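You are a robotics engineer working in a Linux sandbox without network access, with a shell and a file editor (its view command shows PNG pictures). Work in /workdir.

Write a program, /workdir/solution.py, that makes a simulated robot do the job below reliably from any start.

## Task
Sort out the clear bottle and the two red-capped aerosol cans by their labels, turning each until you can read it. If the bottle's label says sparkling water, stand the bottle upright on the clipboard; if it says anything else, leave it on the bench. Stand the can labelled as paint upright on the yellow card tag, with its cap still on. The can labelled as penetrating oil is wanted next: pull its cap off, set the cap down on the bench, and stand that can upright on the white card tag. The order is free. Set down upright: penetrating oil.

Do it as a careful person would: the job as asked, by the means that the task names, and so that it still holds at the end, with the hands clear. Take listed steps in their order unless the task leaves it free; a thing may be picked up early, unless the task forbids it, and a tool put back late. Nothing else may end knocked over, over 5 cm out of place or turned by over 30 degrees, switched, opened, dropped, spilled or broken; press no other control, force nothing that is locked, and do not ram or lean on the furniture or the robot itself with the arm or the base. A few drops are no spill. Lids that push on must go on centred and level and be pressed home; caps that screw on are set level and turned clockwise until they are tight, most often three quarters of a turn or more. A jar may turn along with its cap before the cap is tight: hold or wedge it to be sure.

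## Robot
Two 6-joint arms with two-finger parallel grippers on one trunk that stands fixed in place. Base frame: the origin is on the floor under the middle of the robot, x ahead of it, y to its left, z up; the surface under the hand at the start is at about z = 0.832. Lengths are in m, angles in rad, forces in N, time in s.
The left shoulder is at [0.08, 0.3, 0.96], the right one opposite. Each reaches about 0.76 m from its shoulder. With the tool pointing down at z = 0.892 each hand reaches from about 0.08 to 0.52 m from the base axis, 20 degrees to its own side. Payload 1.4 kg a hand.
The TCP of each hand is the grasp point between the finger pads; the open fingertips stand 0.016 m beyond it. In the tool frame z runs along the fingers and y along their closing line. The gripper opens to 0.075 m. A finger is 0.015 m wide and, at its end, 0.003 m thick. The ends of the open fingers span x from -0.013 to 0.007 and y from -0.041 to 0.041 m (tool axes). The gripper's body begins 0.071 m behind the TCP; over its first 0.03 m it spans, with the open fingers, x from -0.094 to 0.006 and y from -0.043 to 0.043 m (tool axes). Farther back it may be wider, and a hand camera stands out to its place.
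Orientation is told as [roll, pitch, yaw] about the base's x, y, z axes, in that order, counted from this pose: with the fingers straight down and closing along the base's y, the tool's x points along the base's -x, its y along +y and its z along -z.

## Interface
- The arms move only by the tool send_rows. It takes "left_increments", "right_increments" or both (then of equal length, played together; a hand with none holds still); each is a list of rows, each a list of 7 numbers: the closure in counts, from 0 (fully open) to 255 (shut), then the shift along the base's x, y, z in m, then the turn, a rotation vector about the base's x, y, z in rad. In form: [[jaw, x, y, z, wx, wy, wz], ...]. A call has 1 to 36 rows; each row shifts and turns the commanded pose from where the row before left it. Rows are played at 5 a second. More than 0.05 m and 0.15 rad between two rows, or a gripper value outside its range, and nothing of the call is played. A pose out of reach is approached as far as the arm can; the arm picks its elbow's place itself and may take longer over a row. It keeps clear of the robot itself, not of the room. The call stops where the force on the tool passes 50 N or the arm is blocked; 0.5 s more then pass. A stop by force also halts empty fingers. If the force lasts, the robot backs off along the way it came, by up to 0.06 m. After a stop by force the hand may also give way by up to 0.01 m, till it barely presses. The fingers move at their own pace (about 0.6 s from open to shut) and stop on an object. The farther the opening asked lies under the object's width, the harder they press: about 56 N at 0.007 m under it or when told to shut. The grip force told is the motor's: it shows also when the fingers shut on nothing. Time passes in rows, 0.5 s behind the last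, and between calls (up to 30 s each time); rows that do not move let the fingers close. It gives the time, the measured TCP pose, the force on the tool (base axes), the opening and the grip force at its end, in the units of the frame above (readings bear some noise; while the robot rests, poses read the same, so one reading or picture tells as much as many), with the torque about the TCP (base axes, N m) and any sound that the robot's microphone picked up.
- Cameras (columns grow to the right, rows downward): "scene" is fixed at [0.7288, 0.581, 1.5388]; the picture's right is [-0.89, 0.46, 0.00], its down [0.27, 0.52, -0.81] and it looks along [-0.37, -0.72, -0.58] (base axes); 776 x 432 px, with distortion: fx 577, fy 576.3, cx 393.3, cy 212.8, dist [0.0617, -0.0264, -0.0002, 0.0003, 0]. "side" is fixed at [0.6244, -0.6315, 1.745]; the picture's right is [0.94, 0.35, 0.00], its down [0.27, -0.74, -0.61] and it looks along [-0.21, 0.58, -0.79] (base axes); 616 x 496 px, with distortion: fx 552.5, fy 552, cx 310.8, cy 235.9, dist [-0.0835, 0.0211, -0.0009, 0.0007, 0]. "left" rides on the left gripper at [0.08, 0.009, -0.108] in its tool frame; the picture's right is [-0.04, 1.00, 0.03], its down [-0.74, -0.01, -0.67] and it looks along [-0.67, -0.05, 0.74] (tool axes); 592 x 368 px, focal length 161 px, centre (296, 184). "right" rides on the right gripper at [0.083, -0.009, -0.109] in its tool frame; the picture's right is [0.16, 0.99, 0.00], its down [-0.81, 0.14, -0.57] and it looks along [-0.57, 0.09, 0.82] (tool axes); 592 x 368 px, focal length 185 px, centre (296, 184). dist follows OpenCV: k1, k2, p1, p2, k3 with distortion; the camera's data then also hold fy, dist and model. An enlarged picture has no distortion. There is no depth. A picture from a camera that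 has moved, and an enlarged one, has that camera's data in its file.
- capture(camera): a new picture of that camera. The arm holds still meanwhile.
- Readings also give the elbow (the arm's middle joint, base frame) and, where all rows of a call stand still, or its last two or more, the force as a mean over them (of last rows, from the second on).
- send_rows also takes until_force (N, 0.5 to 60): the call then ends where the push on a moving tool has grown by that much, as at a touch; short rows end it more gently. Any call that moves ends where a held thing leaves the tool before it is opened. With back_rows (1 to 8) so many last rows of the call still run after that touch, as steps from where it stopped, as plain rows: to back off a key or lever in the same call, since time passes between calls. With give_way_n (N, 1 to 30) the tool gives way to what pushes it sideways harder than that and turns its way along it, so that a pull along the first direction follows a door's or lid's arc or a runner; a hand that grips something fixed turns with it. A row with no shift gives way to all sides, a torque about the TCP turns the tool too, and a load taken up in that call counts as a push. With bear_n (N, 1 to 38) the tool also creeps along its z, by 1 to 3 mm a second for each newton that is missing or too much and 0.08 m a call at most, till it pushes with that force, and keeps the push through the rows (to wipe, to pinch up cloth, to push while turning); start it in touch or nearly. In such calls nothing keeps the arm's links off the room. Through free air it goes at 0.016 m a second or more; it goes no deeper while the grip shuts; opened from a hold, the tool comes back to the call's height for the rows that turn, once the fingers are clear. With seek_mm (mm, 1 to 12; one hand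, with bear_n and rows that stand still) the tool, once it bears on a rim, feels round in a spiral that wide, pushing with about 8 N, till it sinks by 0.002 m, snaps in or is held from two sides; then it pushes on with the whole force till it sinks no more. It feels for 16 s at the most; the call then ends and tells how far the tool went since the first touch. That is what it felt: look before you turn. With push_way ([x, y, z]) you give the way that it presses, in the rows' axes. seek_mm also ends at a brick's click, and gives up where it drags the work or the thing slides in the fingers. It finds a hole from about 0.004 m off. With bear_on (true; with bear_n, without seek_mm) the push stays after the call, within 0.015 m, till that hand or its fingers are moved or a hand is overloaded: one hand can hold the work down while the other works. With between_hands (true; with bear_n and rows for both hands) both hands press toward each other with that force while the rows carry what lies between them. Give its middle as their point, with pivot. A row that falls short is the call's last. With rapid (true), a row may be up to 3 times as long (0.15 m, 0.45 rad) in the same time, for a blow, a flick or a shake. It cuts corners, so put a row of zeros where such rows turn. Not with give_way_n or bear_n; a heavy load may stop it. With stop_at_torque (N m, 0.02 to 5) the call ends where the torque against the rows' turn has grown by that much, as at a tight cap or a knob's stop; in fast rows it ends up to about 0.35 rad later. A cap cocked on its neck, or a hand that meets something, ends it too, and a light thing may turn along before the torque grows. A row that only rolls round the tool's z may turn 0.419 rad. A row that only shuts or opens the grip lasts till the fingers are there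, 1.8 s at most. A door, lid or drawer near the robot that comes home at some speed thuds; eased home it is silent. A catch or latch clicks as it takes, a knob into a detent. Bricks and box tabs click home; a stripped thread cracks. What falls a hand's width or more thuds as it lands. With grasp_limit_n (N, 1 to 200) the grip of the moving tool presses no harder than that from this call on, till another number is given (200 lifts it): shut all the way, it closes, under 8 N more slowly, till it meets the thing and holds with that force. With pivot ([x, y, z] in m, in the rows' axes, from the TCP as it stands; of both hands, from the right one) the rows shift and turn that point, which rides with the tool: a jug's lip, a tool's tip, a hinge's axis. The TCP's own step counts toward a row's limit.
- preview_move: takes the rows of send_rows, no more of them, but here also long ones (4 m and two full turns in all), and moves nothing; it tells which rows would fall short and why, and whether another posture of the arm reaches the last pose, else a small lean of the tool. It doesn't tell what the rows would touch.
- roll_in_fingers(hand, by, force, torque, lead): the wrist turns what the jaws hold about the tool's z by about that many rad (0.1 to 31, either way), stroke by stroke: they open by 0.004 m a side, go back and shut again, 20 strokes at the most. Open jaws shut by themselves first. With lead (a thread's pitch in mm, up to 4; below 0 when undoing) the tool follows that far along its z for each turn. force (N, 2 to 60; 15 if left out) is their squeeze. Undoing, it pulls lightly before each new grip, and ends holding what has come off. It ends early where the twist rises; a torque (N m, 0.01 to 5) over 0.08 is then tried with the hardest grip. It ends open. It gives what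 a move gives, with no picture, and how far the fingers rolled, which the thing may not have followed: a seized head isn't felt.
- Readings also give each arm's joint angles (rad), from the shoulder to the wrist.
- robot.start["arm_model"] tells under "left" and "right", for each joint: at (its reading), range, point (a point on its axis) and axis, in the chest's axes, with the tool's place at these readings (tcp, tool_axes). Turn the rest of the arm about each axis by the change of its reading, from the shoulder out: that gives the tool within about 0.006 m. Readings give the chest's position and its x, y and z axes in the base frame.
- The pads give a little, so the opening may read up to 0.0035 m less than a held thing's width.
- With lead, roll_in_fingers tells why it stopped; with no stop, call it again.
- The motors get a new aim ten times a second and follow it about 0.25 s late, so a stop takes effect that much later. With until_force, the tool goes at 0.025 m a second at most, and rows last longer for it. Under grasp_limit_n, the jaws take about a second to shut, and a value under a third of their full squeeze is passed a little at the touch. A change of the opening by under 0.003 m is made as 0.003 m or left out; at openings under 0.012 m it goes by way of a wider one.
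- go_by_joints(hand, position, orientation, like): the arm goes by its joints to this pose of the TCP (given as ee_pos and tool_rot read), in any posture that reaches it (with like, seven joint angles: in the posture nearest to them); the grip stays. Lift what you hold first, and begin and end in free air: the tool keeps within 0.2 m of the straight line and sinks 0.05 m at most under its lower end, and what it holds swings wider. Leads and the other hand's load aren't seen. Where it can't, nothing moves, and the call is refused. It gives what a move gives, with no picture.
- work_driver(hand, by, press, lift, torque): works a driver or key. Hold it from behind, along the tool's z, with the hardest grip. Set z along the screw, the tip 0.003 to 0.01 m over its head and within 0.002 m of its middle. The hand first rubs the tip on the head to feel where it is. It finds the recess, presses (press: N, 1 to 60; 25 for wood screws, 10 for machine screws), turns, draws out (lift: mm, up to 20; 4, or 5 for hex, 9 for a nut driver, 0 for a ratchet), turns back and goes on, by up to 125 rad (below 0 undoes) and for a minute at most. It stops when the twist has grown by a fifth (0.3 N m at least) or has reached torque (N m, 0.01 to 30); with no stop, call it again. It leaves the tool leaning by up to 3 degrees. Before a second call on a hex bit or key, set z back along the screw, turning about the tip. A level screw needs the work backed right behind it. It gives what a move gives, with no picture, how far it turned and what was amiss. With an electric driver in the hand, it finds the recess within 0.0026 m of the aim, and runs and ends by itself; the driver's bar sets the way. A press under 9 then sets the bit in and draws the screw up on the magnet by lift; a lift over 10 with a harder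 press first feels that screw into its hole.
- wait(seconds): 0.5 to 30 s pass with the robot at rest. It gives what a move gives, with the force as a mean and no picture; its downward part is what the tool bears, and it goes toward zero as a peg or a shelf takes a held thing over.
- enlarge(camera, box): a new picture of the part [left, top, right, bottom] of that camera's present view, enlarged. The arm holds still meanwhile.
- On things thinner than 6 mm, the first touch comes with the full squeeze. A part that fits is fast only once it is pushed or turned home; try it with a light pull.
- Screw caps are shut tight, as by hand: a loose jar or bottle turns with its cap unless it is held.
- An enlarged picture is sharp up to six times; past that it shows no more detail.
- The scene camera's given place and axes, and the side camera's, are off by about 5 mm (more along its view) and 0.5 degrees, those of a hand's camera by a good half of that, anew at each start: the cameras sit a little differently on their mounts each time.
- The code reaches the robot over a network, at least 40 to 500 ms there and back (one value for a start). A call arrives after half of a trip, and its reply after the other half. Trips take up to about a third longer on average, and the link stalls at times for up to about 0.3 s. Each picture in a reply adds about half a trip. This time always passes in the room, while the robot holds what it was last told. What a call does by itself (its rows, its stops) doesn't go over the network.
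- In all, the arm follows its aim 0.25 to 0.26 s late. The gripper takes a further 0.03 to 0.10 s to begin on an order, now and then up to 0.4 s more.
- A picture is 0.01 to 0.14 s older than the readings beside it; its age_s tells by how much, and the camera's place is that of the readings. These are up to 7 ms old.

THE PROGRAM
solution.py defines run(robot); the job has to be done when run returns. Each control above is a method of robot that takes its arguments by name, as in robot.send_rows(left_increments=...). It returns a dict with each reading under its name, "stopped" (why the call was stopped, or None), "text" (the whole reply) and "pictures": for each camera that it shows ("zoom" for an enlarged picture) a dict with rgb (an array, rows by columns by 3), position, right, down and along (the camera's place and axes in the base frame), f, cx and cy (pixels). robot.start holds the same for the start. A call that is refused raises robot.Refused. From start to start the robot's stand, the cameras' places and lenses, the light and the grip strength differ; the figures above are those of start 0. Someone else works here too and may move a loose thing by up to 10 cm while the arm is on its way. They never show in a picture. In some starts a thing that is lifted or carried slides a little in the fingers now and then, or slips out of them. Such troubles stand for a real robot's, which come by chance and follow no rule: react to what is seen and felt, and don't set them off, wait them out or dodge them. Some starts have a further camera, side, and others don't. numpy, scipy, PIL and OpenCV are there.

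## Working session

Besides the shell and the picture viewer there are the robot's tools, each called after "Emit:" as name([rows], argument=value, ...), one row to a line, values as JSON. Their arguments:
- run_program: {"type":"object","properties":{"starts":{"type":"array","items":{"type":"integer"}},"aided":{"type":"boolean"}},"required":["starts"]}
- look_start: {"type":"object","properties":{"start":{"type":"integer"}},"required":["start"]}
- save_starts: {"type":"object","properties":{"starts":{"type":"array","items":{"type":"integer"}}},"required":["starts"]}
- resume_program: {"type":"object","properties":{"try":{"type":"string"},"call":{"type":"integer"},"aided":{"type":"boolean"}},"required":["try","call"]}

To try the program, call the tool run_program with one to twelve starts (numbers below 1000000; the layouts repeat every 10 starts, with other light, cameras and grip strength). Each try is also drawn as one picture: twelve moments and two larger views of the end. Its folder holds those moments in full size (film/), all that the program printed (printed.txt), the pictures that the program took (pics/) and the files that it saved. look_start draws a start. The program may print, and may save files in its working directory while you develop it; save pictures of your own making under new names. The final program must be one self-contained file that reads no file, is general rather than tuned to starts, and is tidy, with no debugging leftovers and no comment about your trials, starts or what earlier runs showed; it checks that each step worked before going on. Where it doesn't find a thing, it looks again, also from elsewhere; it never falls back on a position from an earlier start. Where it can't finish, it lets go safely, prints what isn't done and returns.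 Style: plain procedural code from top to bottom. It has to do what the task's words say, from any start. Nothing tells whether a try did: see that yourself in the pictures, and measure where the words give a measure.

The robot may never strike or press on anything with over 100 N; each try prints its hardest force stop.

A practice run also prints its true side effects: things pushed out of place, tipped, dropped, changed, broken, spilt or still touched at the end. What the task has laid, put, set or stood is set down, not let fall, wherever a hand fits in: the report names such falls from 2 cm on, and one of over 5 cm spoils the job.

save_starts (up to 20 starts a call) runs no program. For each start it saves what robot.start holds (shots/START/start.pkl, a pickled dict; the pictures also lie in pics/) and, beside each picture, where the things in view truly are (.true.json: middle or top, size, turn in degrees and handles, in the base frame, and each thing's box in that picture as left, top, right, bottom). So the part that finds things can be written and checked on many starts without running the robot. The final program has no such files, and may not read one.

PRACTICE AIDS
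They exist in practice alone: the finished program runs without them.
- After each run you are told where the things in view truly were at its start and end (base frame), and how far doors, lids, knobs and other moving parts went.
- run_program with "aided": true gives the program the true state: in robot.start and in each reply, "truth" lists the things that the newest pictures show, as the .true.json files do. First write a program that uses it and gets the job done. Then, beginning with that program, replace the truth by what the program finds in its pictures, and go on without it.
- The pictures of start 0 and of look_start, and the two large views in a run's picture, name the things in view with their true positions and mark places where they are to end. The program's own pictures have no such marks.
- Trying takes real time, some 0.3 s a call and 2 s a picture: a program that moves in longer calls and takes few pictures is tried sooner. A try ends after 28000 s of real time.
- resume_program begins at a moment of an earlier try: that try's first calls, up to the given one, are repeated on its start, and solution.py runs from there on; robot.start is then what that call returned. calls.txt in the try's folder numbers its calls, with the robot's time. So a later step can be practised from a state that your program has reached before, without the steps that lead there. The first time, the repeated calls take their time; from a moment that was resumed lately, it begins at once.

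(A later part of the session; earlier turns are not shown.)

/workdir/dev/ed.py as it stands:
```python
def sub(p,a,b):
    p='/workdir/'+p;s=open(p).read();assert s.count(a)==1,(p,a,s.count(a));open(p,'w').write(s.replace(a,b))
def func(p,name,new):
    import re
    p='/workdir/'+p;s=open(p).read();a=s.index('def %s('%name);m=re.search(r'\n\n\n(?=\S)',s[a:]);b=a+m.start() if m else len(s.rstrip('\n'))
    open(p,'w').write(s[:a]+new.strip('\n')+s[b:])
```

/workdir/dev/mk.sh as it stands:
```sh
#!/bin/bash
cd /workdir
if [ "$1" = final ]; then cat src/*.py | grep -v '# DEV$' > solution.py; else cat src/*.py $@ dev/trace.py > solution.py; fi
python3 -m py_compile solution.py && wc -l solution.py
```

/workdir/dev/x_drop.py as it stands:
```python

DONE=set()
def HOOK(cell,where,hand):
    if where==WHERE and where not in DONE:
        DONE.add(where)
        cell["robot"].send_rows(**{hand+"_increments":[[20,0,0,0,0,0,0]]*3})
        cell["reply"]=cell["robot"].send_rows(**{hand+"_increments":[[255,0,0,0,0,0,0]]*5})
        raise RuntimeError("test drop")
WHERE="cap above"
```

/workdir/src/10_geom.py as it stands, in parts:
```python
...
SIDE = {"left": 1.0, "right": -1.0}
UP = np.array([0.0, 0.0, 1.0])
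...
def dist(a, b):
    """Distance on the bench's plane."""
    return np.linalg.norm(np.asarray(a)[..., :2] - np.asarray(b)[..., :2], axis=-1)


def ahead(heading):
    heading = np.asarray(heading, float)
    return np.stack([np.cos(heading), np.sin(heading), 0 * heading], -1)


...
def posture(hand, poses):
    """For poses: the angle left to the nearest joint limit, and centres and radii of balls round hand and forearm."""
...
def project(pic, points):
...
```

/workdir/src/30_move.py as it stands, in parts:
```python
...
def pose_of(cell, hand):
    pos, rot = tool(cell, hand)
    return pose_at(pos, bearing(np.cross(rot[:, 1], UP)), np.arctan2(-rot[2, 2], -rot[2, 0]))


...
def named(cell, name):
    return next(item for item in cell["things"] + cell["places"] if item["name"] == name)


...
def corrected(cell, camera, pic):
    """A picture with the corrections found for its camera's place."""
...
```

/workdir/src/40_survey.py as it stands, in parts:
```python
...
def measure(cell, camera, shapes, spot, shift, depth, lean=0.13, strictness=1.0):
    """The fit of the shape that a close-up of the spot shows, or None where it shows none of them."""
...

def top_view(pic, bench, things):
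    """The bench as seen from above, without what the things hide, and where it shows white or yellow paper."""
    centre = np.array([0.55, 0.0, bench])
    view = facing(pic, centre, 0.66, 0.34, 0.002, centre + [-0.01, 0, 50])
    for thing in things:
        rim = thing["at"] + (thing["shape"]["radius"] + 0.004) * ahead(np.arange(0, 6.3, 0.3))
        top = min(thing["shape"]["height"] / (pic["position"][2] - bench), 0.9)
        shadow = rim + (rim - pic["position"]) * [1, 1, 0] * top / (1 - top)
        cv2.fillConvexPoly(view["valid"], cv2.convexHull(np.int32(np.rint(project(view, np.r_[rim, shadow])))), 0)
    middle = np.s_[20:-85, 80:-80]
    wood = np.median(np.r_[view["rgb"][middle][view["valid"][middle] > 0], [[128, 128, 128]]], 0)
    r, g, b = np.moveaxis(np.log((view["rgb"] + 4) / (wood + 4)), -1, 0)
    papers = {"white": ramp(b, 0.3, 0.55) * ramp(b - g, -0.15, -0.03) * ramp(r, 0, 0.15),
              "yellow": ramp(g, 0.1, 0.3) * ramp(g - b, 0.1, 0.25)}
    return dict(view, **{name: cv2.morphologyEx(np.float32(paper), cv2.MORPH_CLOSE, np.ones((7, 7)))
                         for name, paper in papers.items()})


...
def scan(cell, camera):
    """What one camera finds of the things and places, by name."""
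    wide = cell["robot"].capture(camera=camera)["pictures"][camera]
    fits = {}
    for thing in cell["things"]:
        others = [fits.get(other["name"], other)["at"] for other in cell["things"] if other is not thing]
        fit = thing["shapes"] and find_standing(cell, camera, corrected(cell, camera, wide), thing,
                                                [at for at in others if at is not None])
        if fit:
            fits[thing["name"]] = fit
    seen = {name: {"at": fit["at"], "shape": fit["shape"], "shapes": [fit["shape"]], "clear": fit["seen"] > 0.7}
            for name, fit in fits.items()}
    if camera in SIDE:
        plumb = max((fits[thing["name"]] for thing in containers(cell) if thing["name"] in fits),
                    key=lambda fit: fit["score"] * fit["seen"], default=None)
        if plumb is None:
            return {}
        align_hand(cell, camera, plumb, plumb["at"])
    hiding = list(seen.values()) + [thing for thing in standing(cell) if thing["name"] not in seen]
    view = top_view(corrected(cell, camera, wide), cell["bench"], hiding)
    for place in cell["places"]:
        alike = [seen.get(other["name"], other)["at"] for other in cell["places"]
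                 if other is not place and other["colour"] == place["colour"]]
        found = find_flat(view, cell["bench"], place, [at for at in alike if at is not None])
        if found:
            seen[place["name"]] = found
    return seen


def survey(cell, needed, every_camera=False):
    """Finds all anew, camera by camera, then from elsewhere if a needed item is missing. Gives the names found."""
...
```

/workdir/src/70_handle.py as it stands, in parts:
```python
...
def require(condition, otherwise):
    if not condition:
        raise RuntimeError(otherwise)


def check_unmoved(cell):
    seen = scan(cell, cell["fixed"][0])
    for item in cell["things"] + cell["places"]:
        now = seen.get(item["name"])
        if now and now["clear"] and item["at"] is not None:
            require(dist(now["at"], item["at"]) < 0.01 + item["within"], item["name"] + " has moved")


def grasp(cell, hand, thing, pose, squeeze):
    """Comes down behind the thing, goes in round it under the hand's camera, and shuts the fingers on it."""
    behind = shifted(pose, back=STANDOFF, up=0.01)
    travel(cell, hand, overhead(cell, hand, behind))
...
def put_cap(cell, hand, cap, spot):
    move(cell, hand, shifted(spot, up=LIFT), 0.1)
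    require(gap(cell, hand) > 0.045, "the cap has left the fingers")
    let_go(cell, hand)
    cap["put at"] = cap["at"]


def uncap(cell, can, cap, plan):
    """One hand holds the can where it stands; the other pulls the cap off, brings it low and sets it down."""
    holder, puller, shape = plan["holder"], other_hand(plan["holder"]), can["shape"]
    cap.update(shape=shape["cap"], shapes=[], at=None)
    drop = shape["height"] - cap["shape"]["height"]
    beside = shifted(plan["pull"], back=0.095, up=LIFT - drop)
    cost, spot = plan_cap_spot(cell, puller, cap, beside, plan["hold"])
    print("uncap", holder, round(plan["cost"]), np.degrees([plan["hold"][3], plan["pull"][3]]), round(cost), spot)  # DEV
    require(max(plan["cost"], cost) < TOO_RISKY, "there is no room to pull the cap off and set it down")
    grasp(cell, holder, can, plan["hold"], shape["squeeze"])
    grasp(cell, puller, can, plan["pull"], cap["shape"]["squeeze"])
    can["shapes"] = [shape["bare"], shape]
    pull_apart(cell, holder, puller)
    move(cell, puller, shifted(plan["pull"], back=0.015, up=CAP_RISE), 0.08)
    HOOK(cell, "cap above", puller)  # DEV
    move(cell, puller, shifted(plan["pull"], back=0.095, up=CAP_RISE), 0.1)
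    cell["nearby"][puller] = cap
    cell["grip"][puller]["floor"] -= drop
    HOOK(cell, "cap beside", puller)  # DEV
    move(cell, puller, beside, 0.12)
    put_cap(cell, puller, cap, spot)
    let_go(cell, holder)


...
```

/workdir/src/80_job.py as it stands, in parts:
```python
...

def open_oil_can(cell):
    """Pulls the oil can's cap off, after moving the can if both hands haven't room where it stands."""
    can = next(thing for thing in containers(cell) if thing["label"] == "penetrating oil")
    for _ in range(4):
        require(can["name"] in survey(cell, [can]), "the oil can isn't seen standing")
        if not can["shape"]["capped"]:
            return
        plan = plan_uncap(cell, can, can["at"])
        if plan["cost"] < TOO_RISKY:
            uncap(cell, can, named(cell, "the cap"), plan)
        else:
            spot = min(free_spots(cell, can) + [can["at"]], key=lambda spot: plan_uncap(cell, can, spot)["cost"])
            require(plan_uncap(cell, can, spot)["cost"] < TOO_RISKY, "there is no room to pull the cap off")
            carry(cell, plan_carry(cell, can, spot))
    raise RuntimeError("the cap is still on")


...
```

Emit:
run_program(starts=[58,61,65], aided=true)

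```text
start 58: the program ran to its end; ended at 700 s after 747 calls; force stops 0; side effects: none; picture: runs/013_start58/film.png
truly, at the start (base frame, m): water bottle middle [0.533, 0.205, 0.934], turned 22.0 degrees; clipboard middle [0.57, -0.204, 0.836], turned 100.0 degrees; spray can middle [0.505, 0.017, 0.917], turned -174.0 degrees; bundle tag middle [0.671, 0.075, 0.828], turned 95.0 degrees; penetrating oil can middle [0.507, 0.365, 0.908], turned 25.0 degrees; bundle tag middle [0.43, 0.183, 0.828], turned 95.0 degrees; lid middle [0.507, 0.365, 0.98], turned 25.0 degrees; lid middle [0.533, 0.205, 1.038], turned 22.0 degrees; thin straight rod outer bend middle [0.591, 0.356, 0.831], turned to 0.0 degrees (shut 0.0, open 50.0); thin straight rod middle [0.559, 0.472, 0.831], turned 15.0 degrees; thin straight rod leg middle [0.617, 0.262, 0.831], turned to 0.0 degrees (shut 0.0, open 50.0); rusty thin straight rod outer bend middle [0.637, 0.363, 0.831], turned to -0.0 degrees (shut 0.0, open 50.0); rusty thin straight rod middle bend middle [0.636, 0.375, 0.831], turned to -0.0 degrees (shut 0.0, open 50.0); rusty thin straight rod inner bend middle [0.635, 0.387, 0.831], turned to -0.0 degrees (shut 0.0, open 50.0); rusty thin straight rod leg middle [0.646, 0.266, 0.831], turned to -0.0 degrees (shut 0.0, open 50.0); lid middle [0.505, 0.017, 1.0], turned -174.0 degrees
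truly, at the end (base frame, m): water bottle middle [0.575, -0.197, 0.938], turned 0.0 degrees; clipboard middle [0.57, -0.204, 0.836], turned 100.0 degrees; spray can middle [0.673, 0.076, 0.918], turned -176.0 degrees; bundle tag middle [0.671, 0.075, 0.828], turned 95.0 degrees; penetrating oil can middle [0.426, 0.178, 0.909], turned -46.0 degrees; bundle tag middle [0.43, 0.183, 0.828], turned 95.0 degrees; lid middle [0.423, 0.198, 0.981], turned -44.0 degrees; lid middle [0.575, -0.197, 1.041], turned 0.0 degrees
truly, parts that move: thin straight rod outer bend turns from 0 (shut) to 50 (open) degrees: 0 at the start, 0 to 0 on the way, 0 at the end; thin straight rod leg turns from 0 (shut) to 50 (open) degrees: 0 at the start, 0 to 0 on the way, 0 at the end; rusty thin straight rod outer bend turns from 0 (shut) to 50 (open) degrees: -0 at the start, -0 to -0 on the way, -0 at the end; rusty thin straight rod middle bend turns from 0 (shut) to 50 (open) degrees: -0 at the start, -0 to -0 on the way, -0 at the end; rusty thin straight rod inner bend turns from 0 (shut) to 50 (open) degrees: -0 at the start, -0 to -0 on the way, -0 at the end; rusty thin straight rod leg turns from 0 (shut) to 50 (open) degrees: -0 at the start, -0 to -0 on the way, -0 at the end; thin straight rod leg turns from 0 (shut) to 50 (open) degrees: 0 at the start, 0 to 0 on the way, 0 at the end; thin straight rod leg turns from 0 (shut) to 50 (open) degrees: 0 at the start, 0 to 0 on the way, 0 at the end
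Trouble: test drop
Trouble: the oil can isn't seen standing
Trouble: the oil can isn't seen standing
Trouble: the oil can isn't seen standing
Trouble: the oil can isn't seen standing
Trouble: the oil can isn't seen standing
Not done: the oil can's cap isn't off.
Trouble: the other can isn't seen standing
Trouble: the other can isn't seen standing
Trouble: the other can isn't seen standing
Trouble: the other can isn't seen standing
Trouble: the other can isn't seen standing
Trouble: the other can isn't seen standing
Not done: not every container is seen standing in its place.

start 61: the program ran to its end; ended at 451 s after 343 calls; force stops 0; side effects: none; picture: runs/013_start61/film.png
truly, at the start (base frame, m): water bottle middle [0.426, -0.074, 0.943], turned -16.0 degrees; clipboard middle [0.477, -0.328, 0.846], turned 96.0 degrees; spray can middle [0.49, 0.081, 0.926], turned 170.0 degrees; bundle tag middle [0.603, -0.07, 0.837], turned 90.0 degrees; penetrating oil can middle [0.487, 0.26, 0.918], turned -11.0 degrees; bundle tag middle [0.373, 0.061, 0.837], turned 90.0 degrees; lid middle [0.487, 0.26, 0.99], turned -11.0 degrees; thin straight rod middle [0.562, 0.333, 0.84], turned -2.0 degrees; thin straight rod inner bend middle [0.559, 0.236, 0.84], turned to 0.0 degrees (shut 0.0, open 50.0); thin straight rod middle bend middle [0.558, 0.224, 0.84], turned to 0.0 degrees (shut 0.0, open 50.0); thin straight rod outer bend middle [0.558, 0.212, 0.84], turned to 0.0 degrees (shut 0.0, open 50.0); lid middle [0.426, -0.074, 1.047], turned -16.0 degrees; rusty thin straight rod middle [0.597, 0.341, 0.84], turned 0.0 degrees; rusty thin straight rod inner bend middle [0.597, 0.244, 0.84], turned to -0.0 degrees (shut 0.0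, open 50.0); rusty thin straight rod middle bend middle [0.597, 0.232, 0.84], turned to -0.0 degrees (shut 0.0, open 50.0); rusty thin straight rod outer bend middle [0.597, 0.22, 0.84], turned to -0.0 degrees (shut 0.0, open 50.0)
truly, at the end (base frame, m): water bottle middle [0.478, -0.32, 0.947], turned -85.0 degrees; clipboard middle [0.477, -0.328, 0.846], turned 96.0 degrees; spray can middle [0.605, -0.079, 0.927], turned 170.0 degrees; bundle tag middle [0.609, -0.073, 0.837], turned 90.0 degrees; penetrating oil can middle [0.375, 0.063, 0.919], turned -12.0 degrees; bundle tag middle [0.374, 0.062, 0.837], turned 90.0 degrees; lid middle [0.478, -0.32, 1.051], turned -85.0 degrees; lid middle [0.455, 0.279, 0.86], turned 62.0 degrees; lid middle [0.605, -0.079, 1.011], turned 170.0 degrees; thin straight rod inner bend middle [0.559, 0.236, 0.84], turned to 0.0 degrees (shut 0.0, open 50.0); thin straight rod middle bend middle [0.558, 0.224, 0.84], turned to 0.0 degrees (shut 0.0, open 50.0); thin straight rod outer bend middle [0.558, 0.212, 0.84], turned to 0.0 degrees (shut 0.0, open 50.0); thin straight rod middle [0.562, 0.333, 0.84], turned -2.0 degrees
truly, parts that move: thin straight rod inner bend turns from 0 (shut) to 50 (open) degrees: 0 at the start, 0 to 0 on the way, 0 at the end; thin straight rod middle bend turns from 0 (shut) to 50 (open) degrees: 0 at the start, 0 to 0 on the way, 0 at the end; thin straight rod outer bend turns from 0 (shut) to 50 (open) degrees: 0 at the start, 0 to 0 on the way, 0 at the end; rusty thin straight rod inner bend turns from 0 (shut) to 50 (open) degrees: -0 at the start, -0 to -0 on the way, -0 at the end; rusty thin straight rod middle bend turns from 0 (shut) to 50 (open) degrees: -0 at the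 start, -0 to -0 on the way, -0 at the end; rusty thin straight rod outer bend turns from 0 (shut) to 50 (open) degrees: -0 at the start, -0 to -0 on the way, -0 at the end; thin straight rod leg turns from 0 (shut) to 50 (open) degrees: 0 at the start, 0 to 0 on the way, 0 at the end; thin straight rod leg turns from 0 (shut) to 50 (open) degrees: 0 at the start, 0 to 0 on the way, 0 at the end
Trouble: test drop

start 65: the program ran to its end; ended at 455 s after 399 calls; force stops 0; side effects: none; picture: runs/013_start65/film.png
truly, at the start (base frame, m): water bottle middle [0.444, -0.048, 0.938], turned -5.0 degrees; clipboard middle [0.482, -0.255, 0.84], turned 87.0 degrees; spray can middle [0.497, 0.143, 0.921], turned -166.0 degrees; bundle tag middle [0.605, 0.004, 0.832], turned 93.0 degrees; penetrating oil can middle [0.468, 0.295, 0.912], turned -12.0 degrees; bundle tag middle [0.369, 0.123, 0.832], turned 93.0 degrees; lid middle [0.468, 0.295, 0.984], turned -12.0 degrees; thin straight rod inner bend middle [0.532, 0.309, 0.835], turned to -0.0 degrees (shut 0.0, open 50.0); thin straight rod middle bend middle [0.534, 0.297, 0.835], turned to -0.0 degrees (shut 0.0, open 50.0); thin straight rod outer bend middle [0.535, 0.286, 0.835], turned to 0.0 degrees (shut 0.0, open 50.0); thin straight rod middle [0.519, 0.405, 0.835], turned 8.0 degrees; vacuum flask middle [0.436, 0.514, 0.958], turned 96.0 degrees; rusty thin straight rod inner bend middle [0.57, 0.306, 0.835], turned to -0.0 degrees (shut 0.0, open 50.0); rusty thin straight rod middle bend middle [0.571, 0.294, 0.835], turned to -0.0 degrees (shut 0.0, open 50.0); thin straight rod leg middle [0.549, 0.189, 0.835], turned to 0.0 degrees (shut 0.0, open 50.0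); rusty thin straight rod outer bend middle [0.573, 0.282, 0.835], turned to -0.0 degrees (shut 0.0, open 50.0)
truly, at the end (base frame, m): water bottle middle [0.488, -0.27, 0.942], turned -6.0 degrees; clipboard middle [0.482, -0.255, 0.84], turned 87.0 degrees; spray can middle [0.607, -0.003, 0.922], turned -166.0 degrees; bundle tag middle [0.605, 0.004, 0.832], turned 93.0 degrees; penetrating oil can middle [0.363, 0.12, 0.913], turned -42.0 degrees; bundle tag middle [0.369, 0.123, 0.832], turned 93.0 degrees; lid middle [0.363, 0.12, 0.985], turned -42.0 degrees; lid middle [0.488, -0.27, 1.045], turned -6.0 degrees; flask cup middle [0.436, 0.514, 1.064], turned 96.0 degrees; vacuum flask middle [0.436, 0.514, 0.958], turned 96.0 degrees; thin straight rod inner bend middle [0.532, 0.309, 0.835], turned to -0.0 degrees (shut 0.0, open 50.0); thin straight rod middle bend middle [0.534, 0.297, 0.835], turned to -0.0 degrees (shut 0.0, open 50.0); thin straight rod outer bend middle [0.535, 0.286, 0.835], turned to 0.0 degrees (shut 0.0, open 50.0); thin straight rod middle [0.519, 0.405, 0.835], turned 8.0 degrees; thin straight rod leg middle [0.549, 0.189, 0.835], turned to 0.0 degrees (shut 0.0, open 50.0); rusty thin straight rod inner bend middle [0.57, 0.306, 0.835], turned to -0.0 degrees (shut 0.0, open 50.0)
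truly, parts that move: thin straight rod inner bend turns from 0 (shut) to 50 (open) degrees: -0 at the start, -0 to -0 on the way, -0 at the end; thin straight rod middle bend turns from 0 (shut) to 50 (open) degrees: -0 at the start, -0 to -0 on the way, -0 at the end; thin straight rod outer bend turns from 0 (shut) to 50 (open) degrees: 0 at the start, 0 to 0 on the way, 0 at the end; rusty thin straight rod inner bend turns from 0 (shut) to 50 (open) degrees: -0 at the start, -0 to -0 on the way, -0 at the end; rusty thin straight rod middle bend turns from 0 (shut) to 50 (open) degrees: -0 at the start, -0 to -0 on the way, -0 at the end; thin straight rod leg turns from 0 (shut) to 50 (open) degrees: 0 at the start, 0 to 0 on the way, 0 at the end; rusty thin straight rod outer bend turns from 0 (shut) to 50 (open) degrees: -0 at the start, -0 to -0 on the way, -0 at the end; rusty thin straight rod leg turns from 0 (shut) to 50 (open) degrees: -0 at the start, -0 to -0 on the way, -0 at the end
Trouble: clipboard has moved
Trouble: clipboard has moved
Trouble: clipboard has moved
Trouble: clipboard has moved
Trouble: clipboard has moved
Trouble: clipboard has moved
Not done: the oil can's cap isn't off.
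```

```bash
cd /workdir/dev; python3 hs.py 013 58 61 65; python3 uc.py 13 58 61;  grep -E '^(flat clip|survey|Trouble|uncap|carry)|capture' ../runs/013_start65/trace.txt | grep -v look_for | cut -c1-130 | grep -B24 -A8 -m1 Trouble; grep -A40 'test drop' ../runs/013_start58/trace.txt | grep '^fit' | head -5
```

```text
== 58
#48 l 3 P z120 g64 : 23 40 28 24 30 hov2,-2;-1,-5 : z111 err4,-2
#98 l 8 B z109 g56 : 23 36 25 26 26 25 23 24 22 23 23 hov8,8;-1,1 : z95 err5,6
#160 l 4 O z106 g64 : 27 30 24 27 24 24 hov6,11;7,14 : z103 err-2,-6
#214 uncap right 9 [105. -75.] 5 [0.4972 0.3643 0.8563 0.1745 0.8   ]
== 61
#42 r 6 B z112 g56 : 26 35 23 24 23 23 23 hov9,11 : z110 err7,2
#96 l 3 P z120 g64 : 27 36 28 25 28 hov-4,-4;1,4 : z103 err-4,-6
#145 r 4 O z105 g64 : 13 28 26 29 29 31 hov-5,-6 : z99 err-3,1
#199 uncap right 6 [ 90. -90.] 4 [ 0.4799  0.2719  0.8562 -0.5236  0.8   ]
== 65
#48 l 4 B z110 g57 : 19 36 27 23 24 25 hov-2,3;0,-1 : z102 err6,-15
#99 l 3 P z118 g64 : 27 36 25 28 28 hov-1,0;-1,-3 : z115 err2,-7
#147 l 5 O z103 g64 : 25 29 22 25 25 26 hov3,-2 : z100 err-6,-3
#237 uncap right 6 [ 95. -85.] 4 [ 0.4587  0.2999  0.856  -0.5236  0.8   ]
58 rel -0 deepH -4 deepP -7 pushed 0,0 gap 64.4 pull [np.float64(6.0)] 6.0 capz [9.0, 32.0, 55.0, -0.0] can moved 1
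61 rel 0 deepH -3 deepP -9 pushed 0,0 gap 64.3 pull [np.float64(3.0)] 1.5 capz [25.0, 48.0, -0.0, -0.0] can moved 3
61 rel -5 deepH -18 deepP -4 pushed 0,0 gap 65.1 pull [] -6.0 capz [-0.0, 1.0, 1.0, 2.0] can moved 3
61 rel -0 deepH -4 deepP -3 pushed -0,1 gap 58.7 pull [] 6.0 capz [13.0, 33.0, 54.0, 49.0] can moved 3
flat clipboard [ 0.456 -0.265] score 0.40 edges 0.50 least 18.1 shown 0.89
flat clipboard [ 0.497 -0.324] score 0.36 edges 0.06 least 4.7 shown 0.90
  #223 capture side survey<open_oil_can<attempt
flat clipboard [ 0.485 -0.26 ] score 0.87 edges 0.86 least 55.5 shown 0.85
flat clipboard [ 0.531 -0.263] score 0.46 edges 0.66 least 8.5 shown 0.70
flat clipboard [ 0.594 -0.266] score 0.31 edges 0.55 least 1.0 shown 0.55
  #228 capture left survey<open_oil_can<attempt
flat clipboard [ 0.499 -0.278] score 0.90 edges 0.62 least 49.2 shown 0.83
flat clipboard [ 0.522 -0.279] score 0.31 edges 0.48 least 24.6 shown 0.80
flat clipboard [ 0.43  -0.263] score 0.27 edges 0.11 least 10.0 shown 0.86
  #233 capture right survey<open_oil_can<attempt
flat clipboard [ 0.507 -0.263] score 0.86 edges 0.82 least 51.8 shown 0.87
flat clipboard [ 0.436 -0.263] score 0.38 edges 0.57 least 10.1 shown 0.75
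flat clipboard [ 0.533 -0.267] score 0.31 edges 0.59 least 19.9 shown 0.87
survey {'clipboard': [0.485, -0.267], 'flask': [0.437, 0.513], 'one can': [0.608, -0.006], 'the bottle': [0.489, -0.282], 'the oth
uncap right 6 [ 95. -85.] 4 [ 0.4587  0.2999  0.856  -0.5236  0.8   ]
  #239 capture scene check_unmoved<grasp<uncap<open_oil_can
flat clipboard [ 0.485 -0.267] score 0.93 edges 0.64 least 44.1 shown 0.83
flat clipboard [ 0.456 -0.265] score 0.39 edges 0.48 least 17.4 shown 0.89
flat clipboard [ 0.499 -0.304] score 0.35 edges 0.08 least 4.6 shown 0.85
  #244 capture scene check_unmoved<grasp<uncap<open_oil_can
flat clipboard [ 0.548 -0.27 ] score 0.66 edges 0.46 least 32.7 shown 0.78
flat clipboard [ 0.518 -0.326] score 0.53 edges 0.30 least 18.0 shown 0.83
flat clipboard [ 0.492 -0.259] score 0.51 edges 0.34 least 30.0 shown 0.81
Trouble: clipboard has moved
  #251 capture scene survey<open_oil_can<attempt
flat clipboard [ 0.485 -0.267] score 0.93 edges 0.66 least 43.9 shown 0.82
flat clipboard [ 0.456 -0.265] score 0.40 edges 0.49 least 17.6 shown 0.89
flat clipboard [ 0.49  -0.315] score 0.36 edges 0.06 least 6.0 shown 0.88
  #255 capture side survey<open_oil_can<attempt
flat clipboard [ 0.486 -0.261] score 0.87 edges 0.86 least 55.2 shown 0.85
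flat clipboard [ 0.532 -0.264] score 0.47 edges 0.67 least 8.2 shown 0.69
flat clipboard [ 0.593 -0.268] score 0.31 edges 0.56 least 2.2 shown 0.56
fit scene [(0.198, np.float64(0.57), 0.94, 1.0)] [-12.   3. -12.] [ 1.6 -0.7]
fit scene [(0.162, np.float64(0.53), 0.49, 1.0), (0.175, np.float64(0.41), 0.41, 1.0)] [-9.  6. -6.] [ 0.1 -0.4]
fit scene [(0.216, np.float64(0.53), 0.36, 1.0)] [1. 1. 1.] [-0.2 -0.4]
fit side [(0.198, np.float64(0.71), 1.0, 1.0)] [ 2.  4. -6.] [0.2 0. ]
fit side [(0.162, np.float64(0.54), 0.45, 1.0), (0.175, np.float64(0.42), 0.46, 1.0)] [-6. 11. -6.] [0.3 0.2]
```

View /workdir/runs/013_start65/film.png

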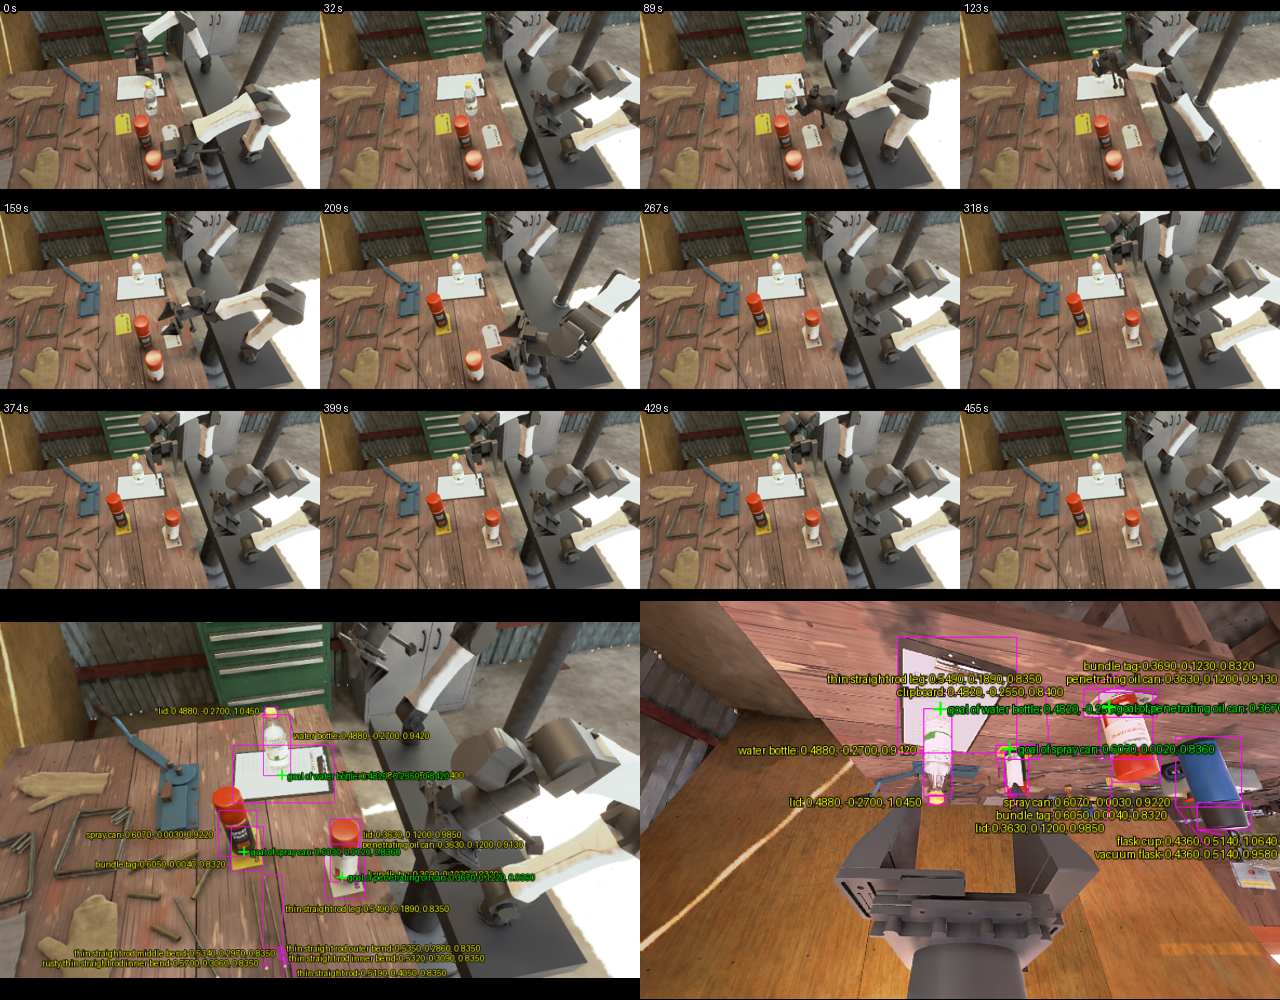

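```bash
cd /workdir/dev; grep -n '"top"' ../src/*.py; python3 - <<'E'
from ed import *
sub('src/40_survey.py','''def top_view(pic, bench, things):
    """The bench as seen from above, without what the things hide, and where it shows white or yellow paper."""''','''def top_view(pic, bench, solids):
    """The bench from above, less what the solids (clouds of points) hide, and where it shows white or yellow paper."""''')
sub('src/40_survey.py','''    for thing in things:
        rim = thing["at"] + (thing["shape"]["radius"] + 0.004) * ahead(np.arange(0, 6.3, 0.3))
        top = min(thing["shape"]["height"] / (pic["position"][2] - bench), 0.9)
        shadow = rim + (rim - pic["position"]) * [1, 1, 0] * top / (1 - top)
        cv2.fillConvexPoly(view["valid"], cv2.convexHull(np.int32(np.rint(project(view, np.r_[rim, shadow])))), 0)
''','''    for points in solids:
        rise = np.minimum((points[:, 2:] - bench) / (pic["position"][2] - bench), 0.9)
        shadow = points + (points - pic["position"]) * rise / (1 - rise)
        cv2.fillConvexPoly(view["valid"], cv2.convexHull(np.int32(np.rint(project(view, shadow)))), 0)
''')
sub('src/40_survey.py','''    view = top_view(corrected(cell, camera, wide), cell["bench"], hiding)
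''','''    solids = [np.vstack([thing["at"] + (thing["shape"]["radius"] + 0.004) * ahead(np.arange(0, 6.3, 0.3)) + z * UP
                         for z in (0, thing["shape"]["height"])]) for thing in hiding]
    if camera not in SIDE:
        solids += [centre + radius * (2 * np.indices((2, 2, 2)).reshape(3, 8).T - 1) for hand in SIDE
                   for centre, radius in zip(*posture(hand, pose_of(cell, hand))[1:])]
    pic = corrected(cell, camera, wide)
    view = top_view(pic, cell["bench"], solids)
''')
sub('src/40_survey.py','''            seen[place["name"]] = found
''','''            ray = pic["position"] - found["at"]
            seen[place["name"]] = dict(found, at=found["at"] + ray * [1, 1, 0] * place["top"] / ray[2])
''')
func('src/70_handle.py','check_unmoved','''
def check_unmoved(cell):
    """Raises where something shows at a new spot. A sighting that a survey has since refuted counts no more."""
    for name, now in scan(cell, cell["fixed"][0]).items():
        item = named(cell, name)
        sightings = item.setdefault("sightings", [])
        if now["clear"] and item["at"] is not None:
            if dist([item["at"]] + sightings, now["at"]).min() > 0.01 + item["within"]:
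                sightings.append(now["at"])
                raise RuntimeError(name + " seems to have moved")
''')
sub('src/70_handle.py','''    put_cap(cell, puller, cap, spot)
''','''    put_cap(cell, puller, cap, spot)
    can.update(shape=shape["bare"], shapes=[shape["bare"]])
''')
sub('src/80_job.py','''        require(can["name"] in survey(cell, [can]), "the oil can isn't seen standing")
        if not can''','''        require(can["name"] in survey(cell, [can]) or seen_by_body(cell, can), "the oil can isn't seen standing")
        if not can''')
sub('src/80_job.py','''def open_oil_can(''','''def seen_by_body(cell, can):
    """Tells whether the can's body shows where it stood, as it does when the cap lies askew on it."""
    body = can["shape"].get("bare", can["shape"])
    return any(measure(cell, camera, [body], can["at"], 0.025, 0.025) for camera in cell["fixed"] + list(SIDE))


def open_oil_can(''')
E
cat > x_noside.py <<'E'

NO_SIDE=lambda s:True
E
./mk.sh dev/x_drop.py dev/x_noside.py
```

```text
../src/40_survey.py:6:TAG = {"half": (0.0635, 0.038), "spread": 0.002, "top": 0.001, "within": 0.018}
../src/40_survey.py:7:SHEET = {"half": (0.145, 0.102), "spread": 0.02, "top": 0.005, "within": 0.03}
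1401 solution.py
```

Emit:
run_program(starts=[58,65,60,64], aided=true)

```text
start 58: the program ran to its end; ended at 745 s after 701 calls; force stops 0; side effects: lubricant can/cap on the floor; picture: runs/014_start58/film.png
truly, at the start (base frame, m): water bottle middle [0.533, 0.205, 0.934], turned 22.0 degrees; clipboard middle [0.57, -0.204, 0.836], turned 100.0 degrees; spray can middle [0.505, 0.017, 0.917], turned -174.0 degrees; bundle tag middle [0.671, 0.075, 0.828], turned 95.0 degrees; penetrating oil can middle [0.507, 0.365, 0.908], turned 25.0 degrees; bundle tag middle [0.43, 0.183, 0.828], turned 95.0 degrees; lid middle [0.507, 0.365, 0.98], turned 25.0 degrees; lid middle [0.533, 0.205, 1.038], turned 22.0 degrees; thin straight rod outer bend middle [0.591, 0.356, 0.831], turned to 0.0 degrees (shut 0.0, open 50.0); thin straight rod middle [0.559, 0.472, 0.831], turned 15.0 degrees; thin straight rod leg middle [0.617, 0.262, 0.831], turned to 0.0 degrees (shut 0.0, open 50.0); rusty thin straight rod outer bend middle [0.637, 0.363, 0.831], turned to -0.0 degrees (shut 0.0, open 50.0); rusty thin straight rod middle bend middle [0.636, 0.375, 0.831], turned to -0.0 degrees (shut 0.0, open 50.0); rusty thin straight rod inner bend middle [0.635, 0.387, 0.831], turned to -0.0 degrees (shut 0.0, open 50.0); rusty thin straight rod leg middle [0.646, 0.266, 0.831], turned to -0.0 degrees (shut 0.0, open 50.0); lid middle [0.505, 0.017, 1.0], turned -174.0 degrees
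truly, at the end (base frame, m): water bottle middle [0.574, -0.197, 0.938], turned 1.0 degrees; clipboard middle [0.57, -0.204, 0.836], turned 100.0 degrees; spray can middle [0.672, 0.074, 0.918], turned -174.0 degrees; bundle tag middle [0.671, 0.075, 0.828], turned 95.0 degrees; penetrating oil can middle [0.421, 0.18, 0.909], turned -42.0 degrees; bundle tag middle [0.431, 0.183, 0.828], turned 96.0 degrees; lid middle [0.574, -0.197, 1.041], turned 1.0 degrees
truly, parts that move: thin straight rod outer bend turns from 0 (shut) to 50 (open) degrees: 0 at the start, 0 to 0 on the way, 0 at the end; thin straight rod leg turns from 0 (shut) to 50 (open) degrees: 0 at the start, 0 to 0 on the way, 0 at the end; rusty thin straight rod outer bend turns from 0 (shut) to 50 (open) degrees: -0 at the start, -0 to -0 on the way, -0 at the end; rusty thin straight rod middle bend turns from 0 (shut) to 50 (open) degrees: -0 at the start, -0 to -0 on the way, -0 at the end; rusty thin straight rod inner bend turns from 0 (shut) to 50 (open) degrees: -0 at the start, -0 to -0 on the way, -0 at the end; rusty thin straight rod leg turns from 0 (shut) to 50 (open) degrees: -0 at the start, -0 to -0 on the way, -0 at the end; thin straight rod leg turns from 0 (shut) to 50 (open) degrees: 0 at the start, 0 to 0 on the way, 0 at the end; thin straight rod leg turns from 0 (shut) to 50 (open) degrees: 0 at the start, 0 to 0 on the way, 0 at the end
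Trouble: test drop
Trouble: the hand didn't get round the other can
Trouble: the hand didn't get round the other can
Trouble: the hand didn't get round the other can
Trouble: the hand didn't get round the other can
Trouble: the hand didn't get round the other can
Not done: the oil can's cap isn't off.

start 65: the program ran to its end; ended at 741 s after 645 calls; force stops 1, the hardest at 54 N; side effects: none; picture: runs/014_start65/film.png
truly, at the start (base frame, m): water bottle middle [0.444, -0.048, 0.938], turned -5.0 degrees; clipboard middle [0.482, -0.255, 0.84], turned 87.0 degrees; spray can middle [0.497, 0.143, 0.921], turned -166.0 degrees; bundle tag middle [0.605, 0.004, 0.832], turned 93.0 degrees; penetrating oil can middle [0.468, 0.295, 0.912], turned -12.0 degrees; bundle tag middle [0.369, 0.123, 0.832], turned 93.0 degrees; lid middle [0.468, 0.295, 0.984], turned -12.0 degrees; thin straight rod inner bend middle [0.532, 0.309, 0.835], turned to -0.0 degrees (shut 0.0, open 50.0); thin straight rod middle bend middle [0.534, 0.297, 0.835], turned to -0.0 degrees (shut 0.0, open 50.0); thin straight rod outer bend middle [0.535, 0.286, 0.835], turned to 0.0 degrees (shut 0.0, open 50.0); thin straight rod middle [0.519, 0.405, 0.835], turned 8.0 degrees; vacuum flask middle [0.436, 0.514, 0.958], turned 96.0 degrees; rusty thin straight rod inner bend middle [0.57, 0.306, 0.835], turned to -0.0 degrees (shut 0.0, open 50.0); rusty thin straight rod middle bend middle [0.571, 0.294, 0.835], turned to -0.0 degrees (shut 0.0, open 50.0); thin straight rod leg middle [0.549, 0.189, 0.835], turned to 0.0 degrees (shut 0.0, open 50.0); rusty thin straight rod outer bend middle [0.573, 0.282, 0.835], turned to -0.0 degrees (shut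 0.0, open 50.0)
truly, at the end (base frame, m): water bottle middle [0.489, -0.27, 0.942], turned -6.0 degrees; clipboard middle [0.482, -0.255, 0.84], turned 87.0 degrees; spray can middle [0.607, -0.003, 0.922], turned -166.0 degrees; bundle tag middle [0.605, 0.004, 0.832], turned 93.0 degrees; penetrating oil can middle [0.371, 0.107, 0.913], turned -39.0 degrees; bundle tag middle [0.371, 0.125, 0.832], turned 93.0 degrees; lid middle [0.365, 0.127, 0.985], turned -62.0 degrees; lid middle [0.489, -0.27, 1.045], turned -6.0 degrees; flask cup middle [0.436, 0.514, 1.064], turned 96.0 degrees; vacuum flask middle [0.436, 0.514, 0.958], turned 96.0 degrees; thin straight rod inner bend middle [0.532, 0.309, 0.835], turned to -0.0 degrees (shut 0.0, open 50.0); thin straight rod middle bend middle [0.534, 0.297, 0.835], turned to -0.0 degrees (shut 0.0, open 50.0); thin straight rod outer bend middle [0.535, 0.286, 0.835], turned to 0.0 degrees (shut 0.0, open 50.0); thin straight rod middle [0.519, 0.405, 0.835], turned 8.0 degrees; thin straight rod leg middle [0.549, 0.189, 0.835], turned to 0.0 degrees (shut 0.0, open 50.0); rusty thin straight rod inner bend middle [0.57, 0.306, 0.835], turned to -0.0 degrees (shut 0.0, open 50.0)
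truly, parts that move: thin straight rod inner bend turns from 0 (shut) to 50 (open) degrees: -0 at the start, -0 to -0 on the way, -0 at the end; thin straight rod middle bend turns from 0 (shut) to 50 (open) degrees: -0 at the start, -0 to -0 on the way, -0 at the end; thin straight rod outer bend turns from 0 (shut) to 50 (open) degrees: 0 at the start, 0 to 0 on the way, 0 at the end; rusty thin straight rod inner bend turns from 0 (shut) to 50 (open) degrees: -0 at the start, -0 to -0 on the way, -0 at the end; rusty thin straight rod middle bend turns from 0 (shut) to 50 (open) degrees: -0 at the start, -0 to -0 on the way, -0 at the end; thin straight rod leg turns from 0 (shut) to 50 (open) degrees: 0 at the start, 0 to 0 on the way, 0 at the end; rusty thin straight rod outer bend turns from 0 (shut) to 50 (open) degrees: -0 at the start, -0 to -0 on the way, -0 at the end; rusty thin straight rod leg turns from 0 (shut) to 50 (open) degrees: -0 at the start, -0 to -0 on the way, -0 at the end
Trouble: test drop
Trouble: the hand didn't get round the other can
Trouble: the hand didn't get round the other can
Trouble: the hand didn't get round the other can
Trouble: stopped in row 5 (left hand): the force on the tool passed its limit at 54 N (the readings are from a
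Trouble: the hand didn't get round the other can
Not done: the oil can's cap isn't off.

start 60: the program ran to its end; ended at 601 s after 559 calls; force stops 0; side effects: none; picture: runs/014_start60/film.png
truly, at the start (base frame, m): water bottle middle [0.52, 0.176, 0.938], turned -7.0 degrees; clipboard middle [0.483, -0.344, 0.841], turned 66.0 degrees; spray can middle [0.524, 0.061, 0.921], turned -169.0 degrees; bundle tag middle [0.618, -0.116, 0.832], turned 84.0 degrees; penetrating oil can middle [0.451, -0.095, 0.912], turned 6.0 degrees; bundle tag middle [0.403, 0.038, 0.832], turned 84.0 degrees; thin straight rod middle [0.593, 0.346, 0.835], turned 5.0 degrees; lid middle [0.52, 0.176, 1.042], turned -7.0 degrees; lid middle [0.451, -0.095, 0.984], turned 6.0 degrees; vacuum flask middle [0.299, -0.529, 0.958], turned -131.0 degrees; rusty thin straight rod middle [0.654, 0.294, 0.835], turned -6.0 degrees; thin straight rod leg middle [0.611, 0.129, 0.835], turned to 0.0 degrees (shut 0.0, open 50.0); lid middle [0.524, 0.061, 1.004], turned -169.0 degrees; thin straight rod middle [0.702, 0.288, 0.835], turned -8.0 degrees; flask cup middle [0.299, -0.529, 1.064], turned -131.0 degrees; rusty thin straight rod leg middle [0.631, 0.078, 0.835], turned to -0.0 degrees (shut 0.0, open 50.0)
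truly, at the end (base frame, m): water bottle middle [0.489, -0.342, 0.942], turned -17.0 degrees; clipboard middle [0.483, -0.344, 0.841], turned 66.0 degrees; spray can middle [0.62, -0.13, 0.922], turned 122.0 degrees; bundle tag middle [0.618, -0.116, 0.832], turned 84.0 degrees; penetrating oil can middle [0.398, 0.041, 0.913], turned 7.0 degrees; bundle tag middle [0.404, 0.038, 0.832], turned 84.0 degrees; lid middle [0.489, -0.342, 1.046], turned -17.0 degrees; flask cup middle [0.299, -0.529, 1.064], turned -131.0 degrees; vacuum flask middle [0.299, -0.529, 0.958], turned -131.0 degrees; lid middle [0.51, 0.177, 0.854], turned -30.0 degrees; lid middle [0.62, -0.13, 1.005], turned 122.0 degrees
truly, parts that move: thin straight rod leg turns from 0 (shut) to 50 (open) degrees: 0 at the start, 0 to 0 on the way, 0 at the end; rusty thin straight rod leg turns from 0 (shut) to 50 (open) degrees: -0 at the start, -0 to -0 on the way, -0 at the end; thin straight rod leg turns from 0 (shut) to 50 (open) degrees: 0 at the start, 0 to 0 on the way, 0 at the end; thin straight rod leg turns from 0 (shut) to 50 (open) degrees: 0 at the start, 0 to 0 on the way, 0 at the end; rusty thin straight rod outer bend turns from 0 (shut) to 50 (open) degrees: -0 at the start, -0 to -0 on the way, -0 at the end; rusty thin straight rod middle bend turns from 0 (shut) to 50 (open) degrees: -0 at the start, -0 to -0 on the way, -0 at the end; rusty thin straight rod inner bend turns from 0 (shut) to 50 (open) degrees: -0 at the start, -0 to -0 on the way, -0 at the end; thin straight rod outer bend turns from 0 (shut) to 50 (open) degrees: 0 at the start, 0 to 0 on the way, 0 at the end
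Trouble: test drop
Trouble: stopped in row 4 (right hand): the held thing left the tool; the commanded pose is now the measured o

start 64: the program ran to its end; ended at 1079 s after 1002 calls; force stops 1, the hardest at 50 N; side effects: lubricant can/cap on the floor; picture: runs/014_start64/film.png
truly, at the start (base frame, m): water bottle middle [0.52, 0.322, 0.934], turned 9.0 degrees; clipboard middle [0.544, -0.244, 0.836], turned 77.0 degrees; spray can middle [0.525, 0.16, 0.917], turned 172.0 degrees; bundle tag middle [0.662, -0.002, 0.828], turned 94.0 degrees; penetrating oil can middle [0.5, -0.053, 0.908], turned -2.0 degrees; bundle tag middle [0.424, 0.114, 0.828], turned 94.0 degrees; lid middle [0.52, 0.322, 1.037], turned 9.0 degrees; lid middle [0.5, -0.053, 0.98], turned -2.0 degrees; lid middle [0.525, 0.16, 1.0], turned 172.0 degrees; thin straight rod leg middle [0.585, 0.254, 0.83], turned to 0.0 degrees (shut 0.0, open 50.0); rusty thin straight rod outer bend middle [0.605, 0.316, 0.83], turned to -0.0 degrees (shut 0.0, open 50.0); thin straight rod middle [0.554, 0.47, 0.83], turned 8.0 degrees; rusty thin straight rod middle [0.593, 0.437, 0.83], turned 6.0 degrees; rusty thin straight rod leg middle [0.615, 0.22, 0.83], turned to -0.0 degrees (shut 0.0, open 50.0); thin straight rod outer bend middle [0.691, 0.286, 0.83], turned to -0.0 degrees (shut 0.0, open 50.0); thin straight rod middle [0.69, 0.407, 0.83], turned 0.0 degrees
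truly, at the end (base frame, m): water bottle middle [0.547, -0.253, 0.938], turned -35.0 degrees; clipboard middle [0.544, -0.244, 0.836], turned 77.0 degrees; spray can middle [0.659, -0.003, 0.918], turned 145.0 degrees; bundle tag middle [0.662, -0.002, 0.828], turned 94.0 degrees; penetrating oil can middle [0.433, 0.159, 0.909], turned -5.0 degrees; bundle tag middle [0.424, 0.114, 0.828], turned 94.0 degrees; lid middle [0.547, -0.253, 1.041], turned -35.0 degrees
truly, parts that move: thin straight rod leg turns from 0 (shut) to 50 (open) degrees: 0 at the start, 0 to 0 on the way, 0 at the end; rusty thin straight rod outer bend turns from 0 (shut) to 50 (open) degrees: -0 at the start, -0 to -0 on the way, -0 at the end; rusty thin straight rod leg turns from 0 (shut) to 50 (open) degrees: -0 at the start, -0 to -0 on the way, -0 at the end; thin straight rod outer bend turns from 0 (shut) to 50 (open) degrees: -0 at the start, -0 to -0 on the way, -0 at the end; thin straight rod leg turns from 0 (shut) to 50 (open) degrees: 0 at the start, 0 to 0 on the way, 0 at the end; thin straight rod leg turns from 0 (shut) to 50 (open) degrees: -0 at the start, -0 to -0 on the way, -0 at the end; thin straight rod middle bend turns from 0 (shut) to 50 (open) degrees: -0 at the start, -0 to -0 on the way, -0 at the end; thin straight rod inner bend turns from 0 (shut) to 50 (open) degrees: -0 at the start, -0 to -0 on the way, -0 at the end
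Trouble: test drop
Trouble: stopped in row 4 (right hand): the force on the tool passed its limit at 50 N (the readings are from 
Trouble: the fingers missed the other can
Trouble: the other can isn't before the hand
Trouble: the fingers missed the other can
Trouble: the other can isn't before the hand
Not done: the oil can's cap isn't off.
Trouble: the other can isn't seen standing
Trouble: the other can isn't seen standing
Trouble: the other can isn't seen standing
Trouble: the other can isn't seen standing
Trouble: the other can isn't seen standing
Trouble: the other can isn't seen standing
Not done: not every container is seen standing in its place.
```

```bash
cd /workdir/dev; python3 hs.py 014 58 65 60 64 | cut -c1-150; grep -h 'passed its limit' ../runs/014_start6[45]/trace.txt | cut -c1-330;  grep -h -B3 'left the tool' ../runs/014_start60/trace.txt | cut -c1-150
```

```text
== 58
#40 l 3 P z117 g64 : 20 39 26 28 27 24 hov4,-1 : z109 err1,-2
#90 l 8 B z111 g56 : 25 34 27 27 25 24 23 24 24 24 22 hov8,8 : z80 err4,6
#151 l 4 O z105 g64 : 26 30 25 25 22 23 hov6,10 : z101 err-1,-2
#204 uncap right 9 [105. -75.] 5 [0.4994 0.3659 0.8563 0.1745 0.8   ]
== 65
#39 l 3 B z111 g58 : 24 38 28 25 25 23 hov-2,3 : z91 err7,-15
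#90 l 3 P z120 g64 : 27 34 27 27 27 hov-2,0 : z109 err2,-8
#137 l 5 O z105 g64 : 26 29 23 23 26 30 hov : z99 err0,-2
#218 uncap right 6 [ 95. -85.] 4 [ 0.454   0.2986  0.856  -0.3491  0.8   ]
== 60
#49 l 18 P z117 g64 : 24 35 35 27 23 21 hov7,17 : z113 err1,-10
#103 r 41 B z110 g57 : 17 28 25 28 29 30 32 39 20 25 32 30 28 30 32 hov-1,-4 : z104 err6,1
#175 l 2 O z104 g64 : 22 30 25 24 29 hov-2,1 : z101 err-6,1
#240 uncap left 7 [-75. 105.] 5 [ 0.4417 -0.1027  0.856   0.5236  0.8   ]
== 64
#37 l 4 P z118 g64 : 24 37 23 25 26 hov : z105 err1,2
#91 l 3 O z105 g64 : 26 30 25 28 27 hov : z97 err-8,-3
#147 l 24 B z111 g56 : 28 32 24 26 21 22 21 19 19 22 18 22 27 19 27 hov-2,20 : z136 err4,-12
#237 uncap right 11 [105. -75.] 5 [ 0.5025  0.3256  0.8572 -0.1745  0.8   ]
#670 r 1 P z117 g63 : 17 30 hov-2,2 : z111 err-26,-13
#747 r 0 P z119 g64 : 15 56 hov-1,2 : z114 err-3,-1  the other can isn't seen standing  the other can isn't seen standing  the other can isn't seen st
  #375 t433 l d0,8,41 p419,126,206.2 r-75,44.3,2.3 L0.0 F2,-0,1 g54.5 uncap<open_oil_can stopped in row 4 (right hand): the force on the tool passed its limit at 50 N (the readings are from after the stop); the commanded pose is now the measured one  
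Trouble: stopped in row 4 (right hand): the force on the tool passed its limit at 50 N (the readings are from after the stop); the commanded pose is now the measured one
  #553 t644 l d-19,-44,-53 p398,170,216.2 r-85,44.1,12.7 L0.0 F-0,2,5 g74.6 grasp<uncap stopped in row 5 (left hand): the force on the tool passed its limit at 54 N (the readings are from after the stop); the commanded pose is now the measured one  
Trouble: stopped in row 5 (left hand): the force on the tool passed its limit at 54 N (the readings are from after the stop); the commanded pose is now the measured one
  #382 enlarge right measure<grasp<uncap<open_oil_can
fit right [(0.175, np.float64(0.33), 0.44, 1.0)] [ 5. -2. -6.] [-1.5  0.8]
  #383 t434 r d-8,34,0 p399,30,156.1 r105,45.7,0.0 L0.0 F-9,-6,-4 g75.0 grasp<uncap   
  #384 t436 r d0,0,0 p398,39,159.7 r105,44.1,-0.3 L0.0 F2,1,1 g32.2 set_jaws<grasp stopped in row 4 (right hand): the held thing left the tool; the co
Trouble: stopped in row 4 (right hand): the held thing left the tool; the commanded pose is now the measured one
```

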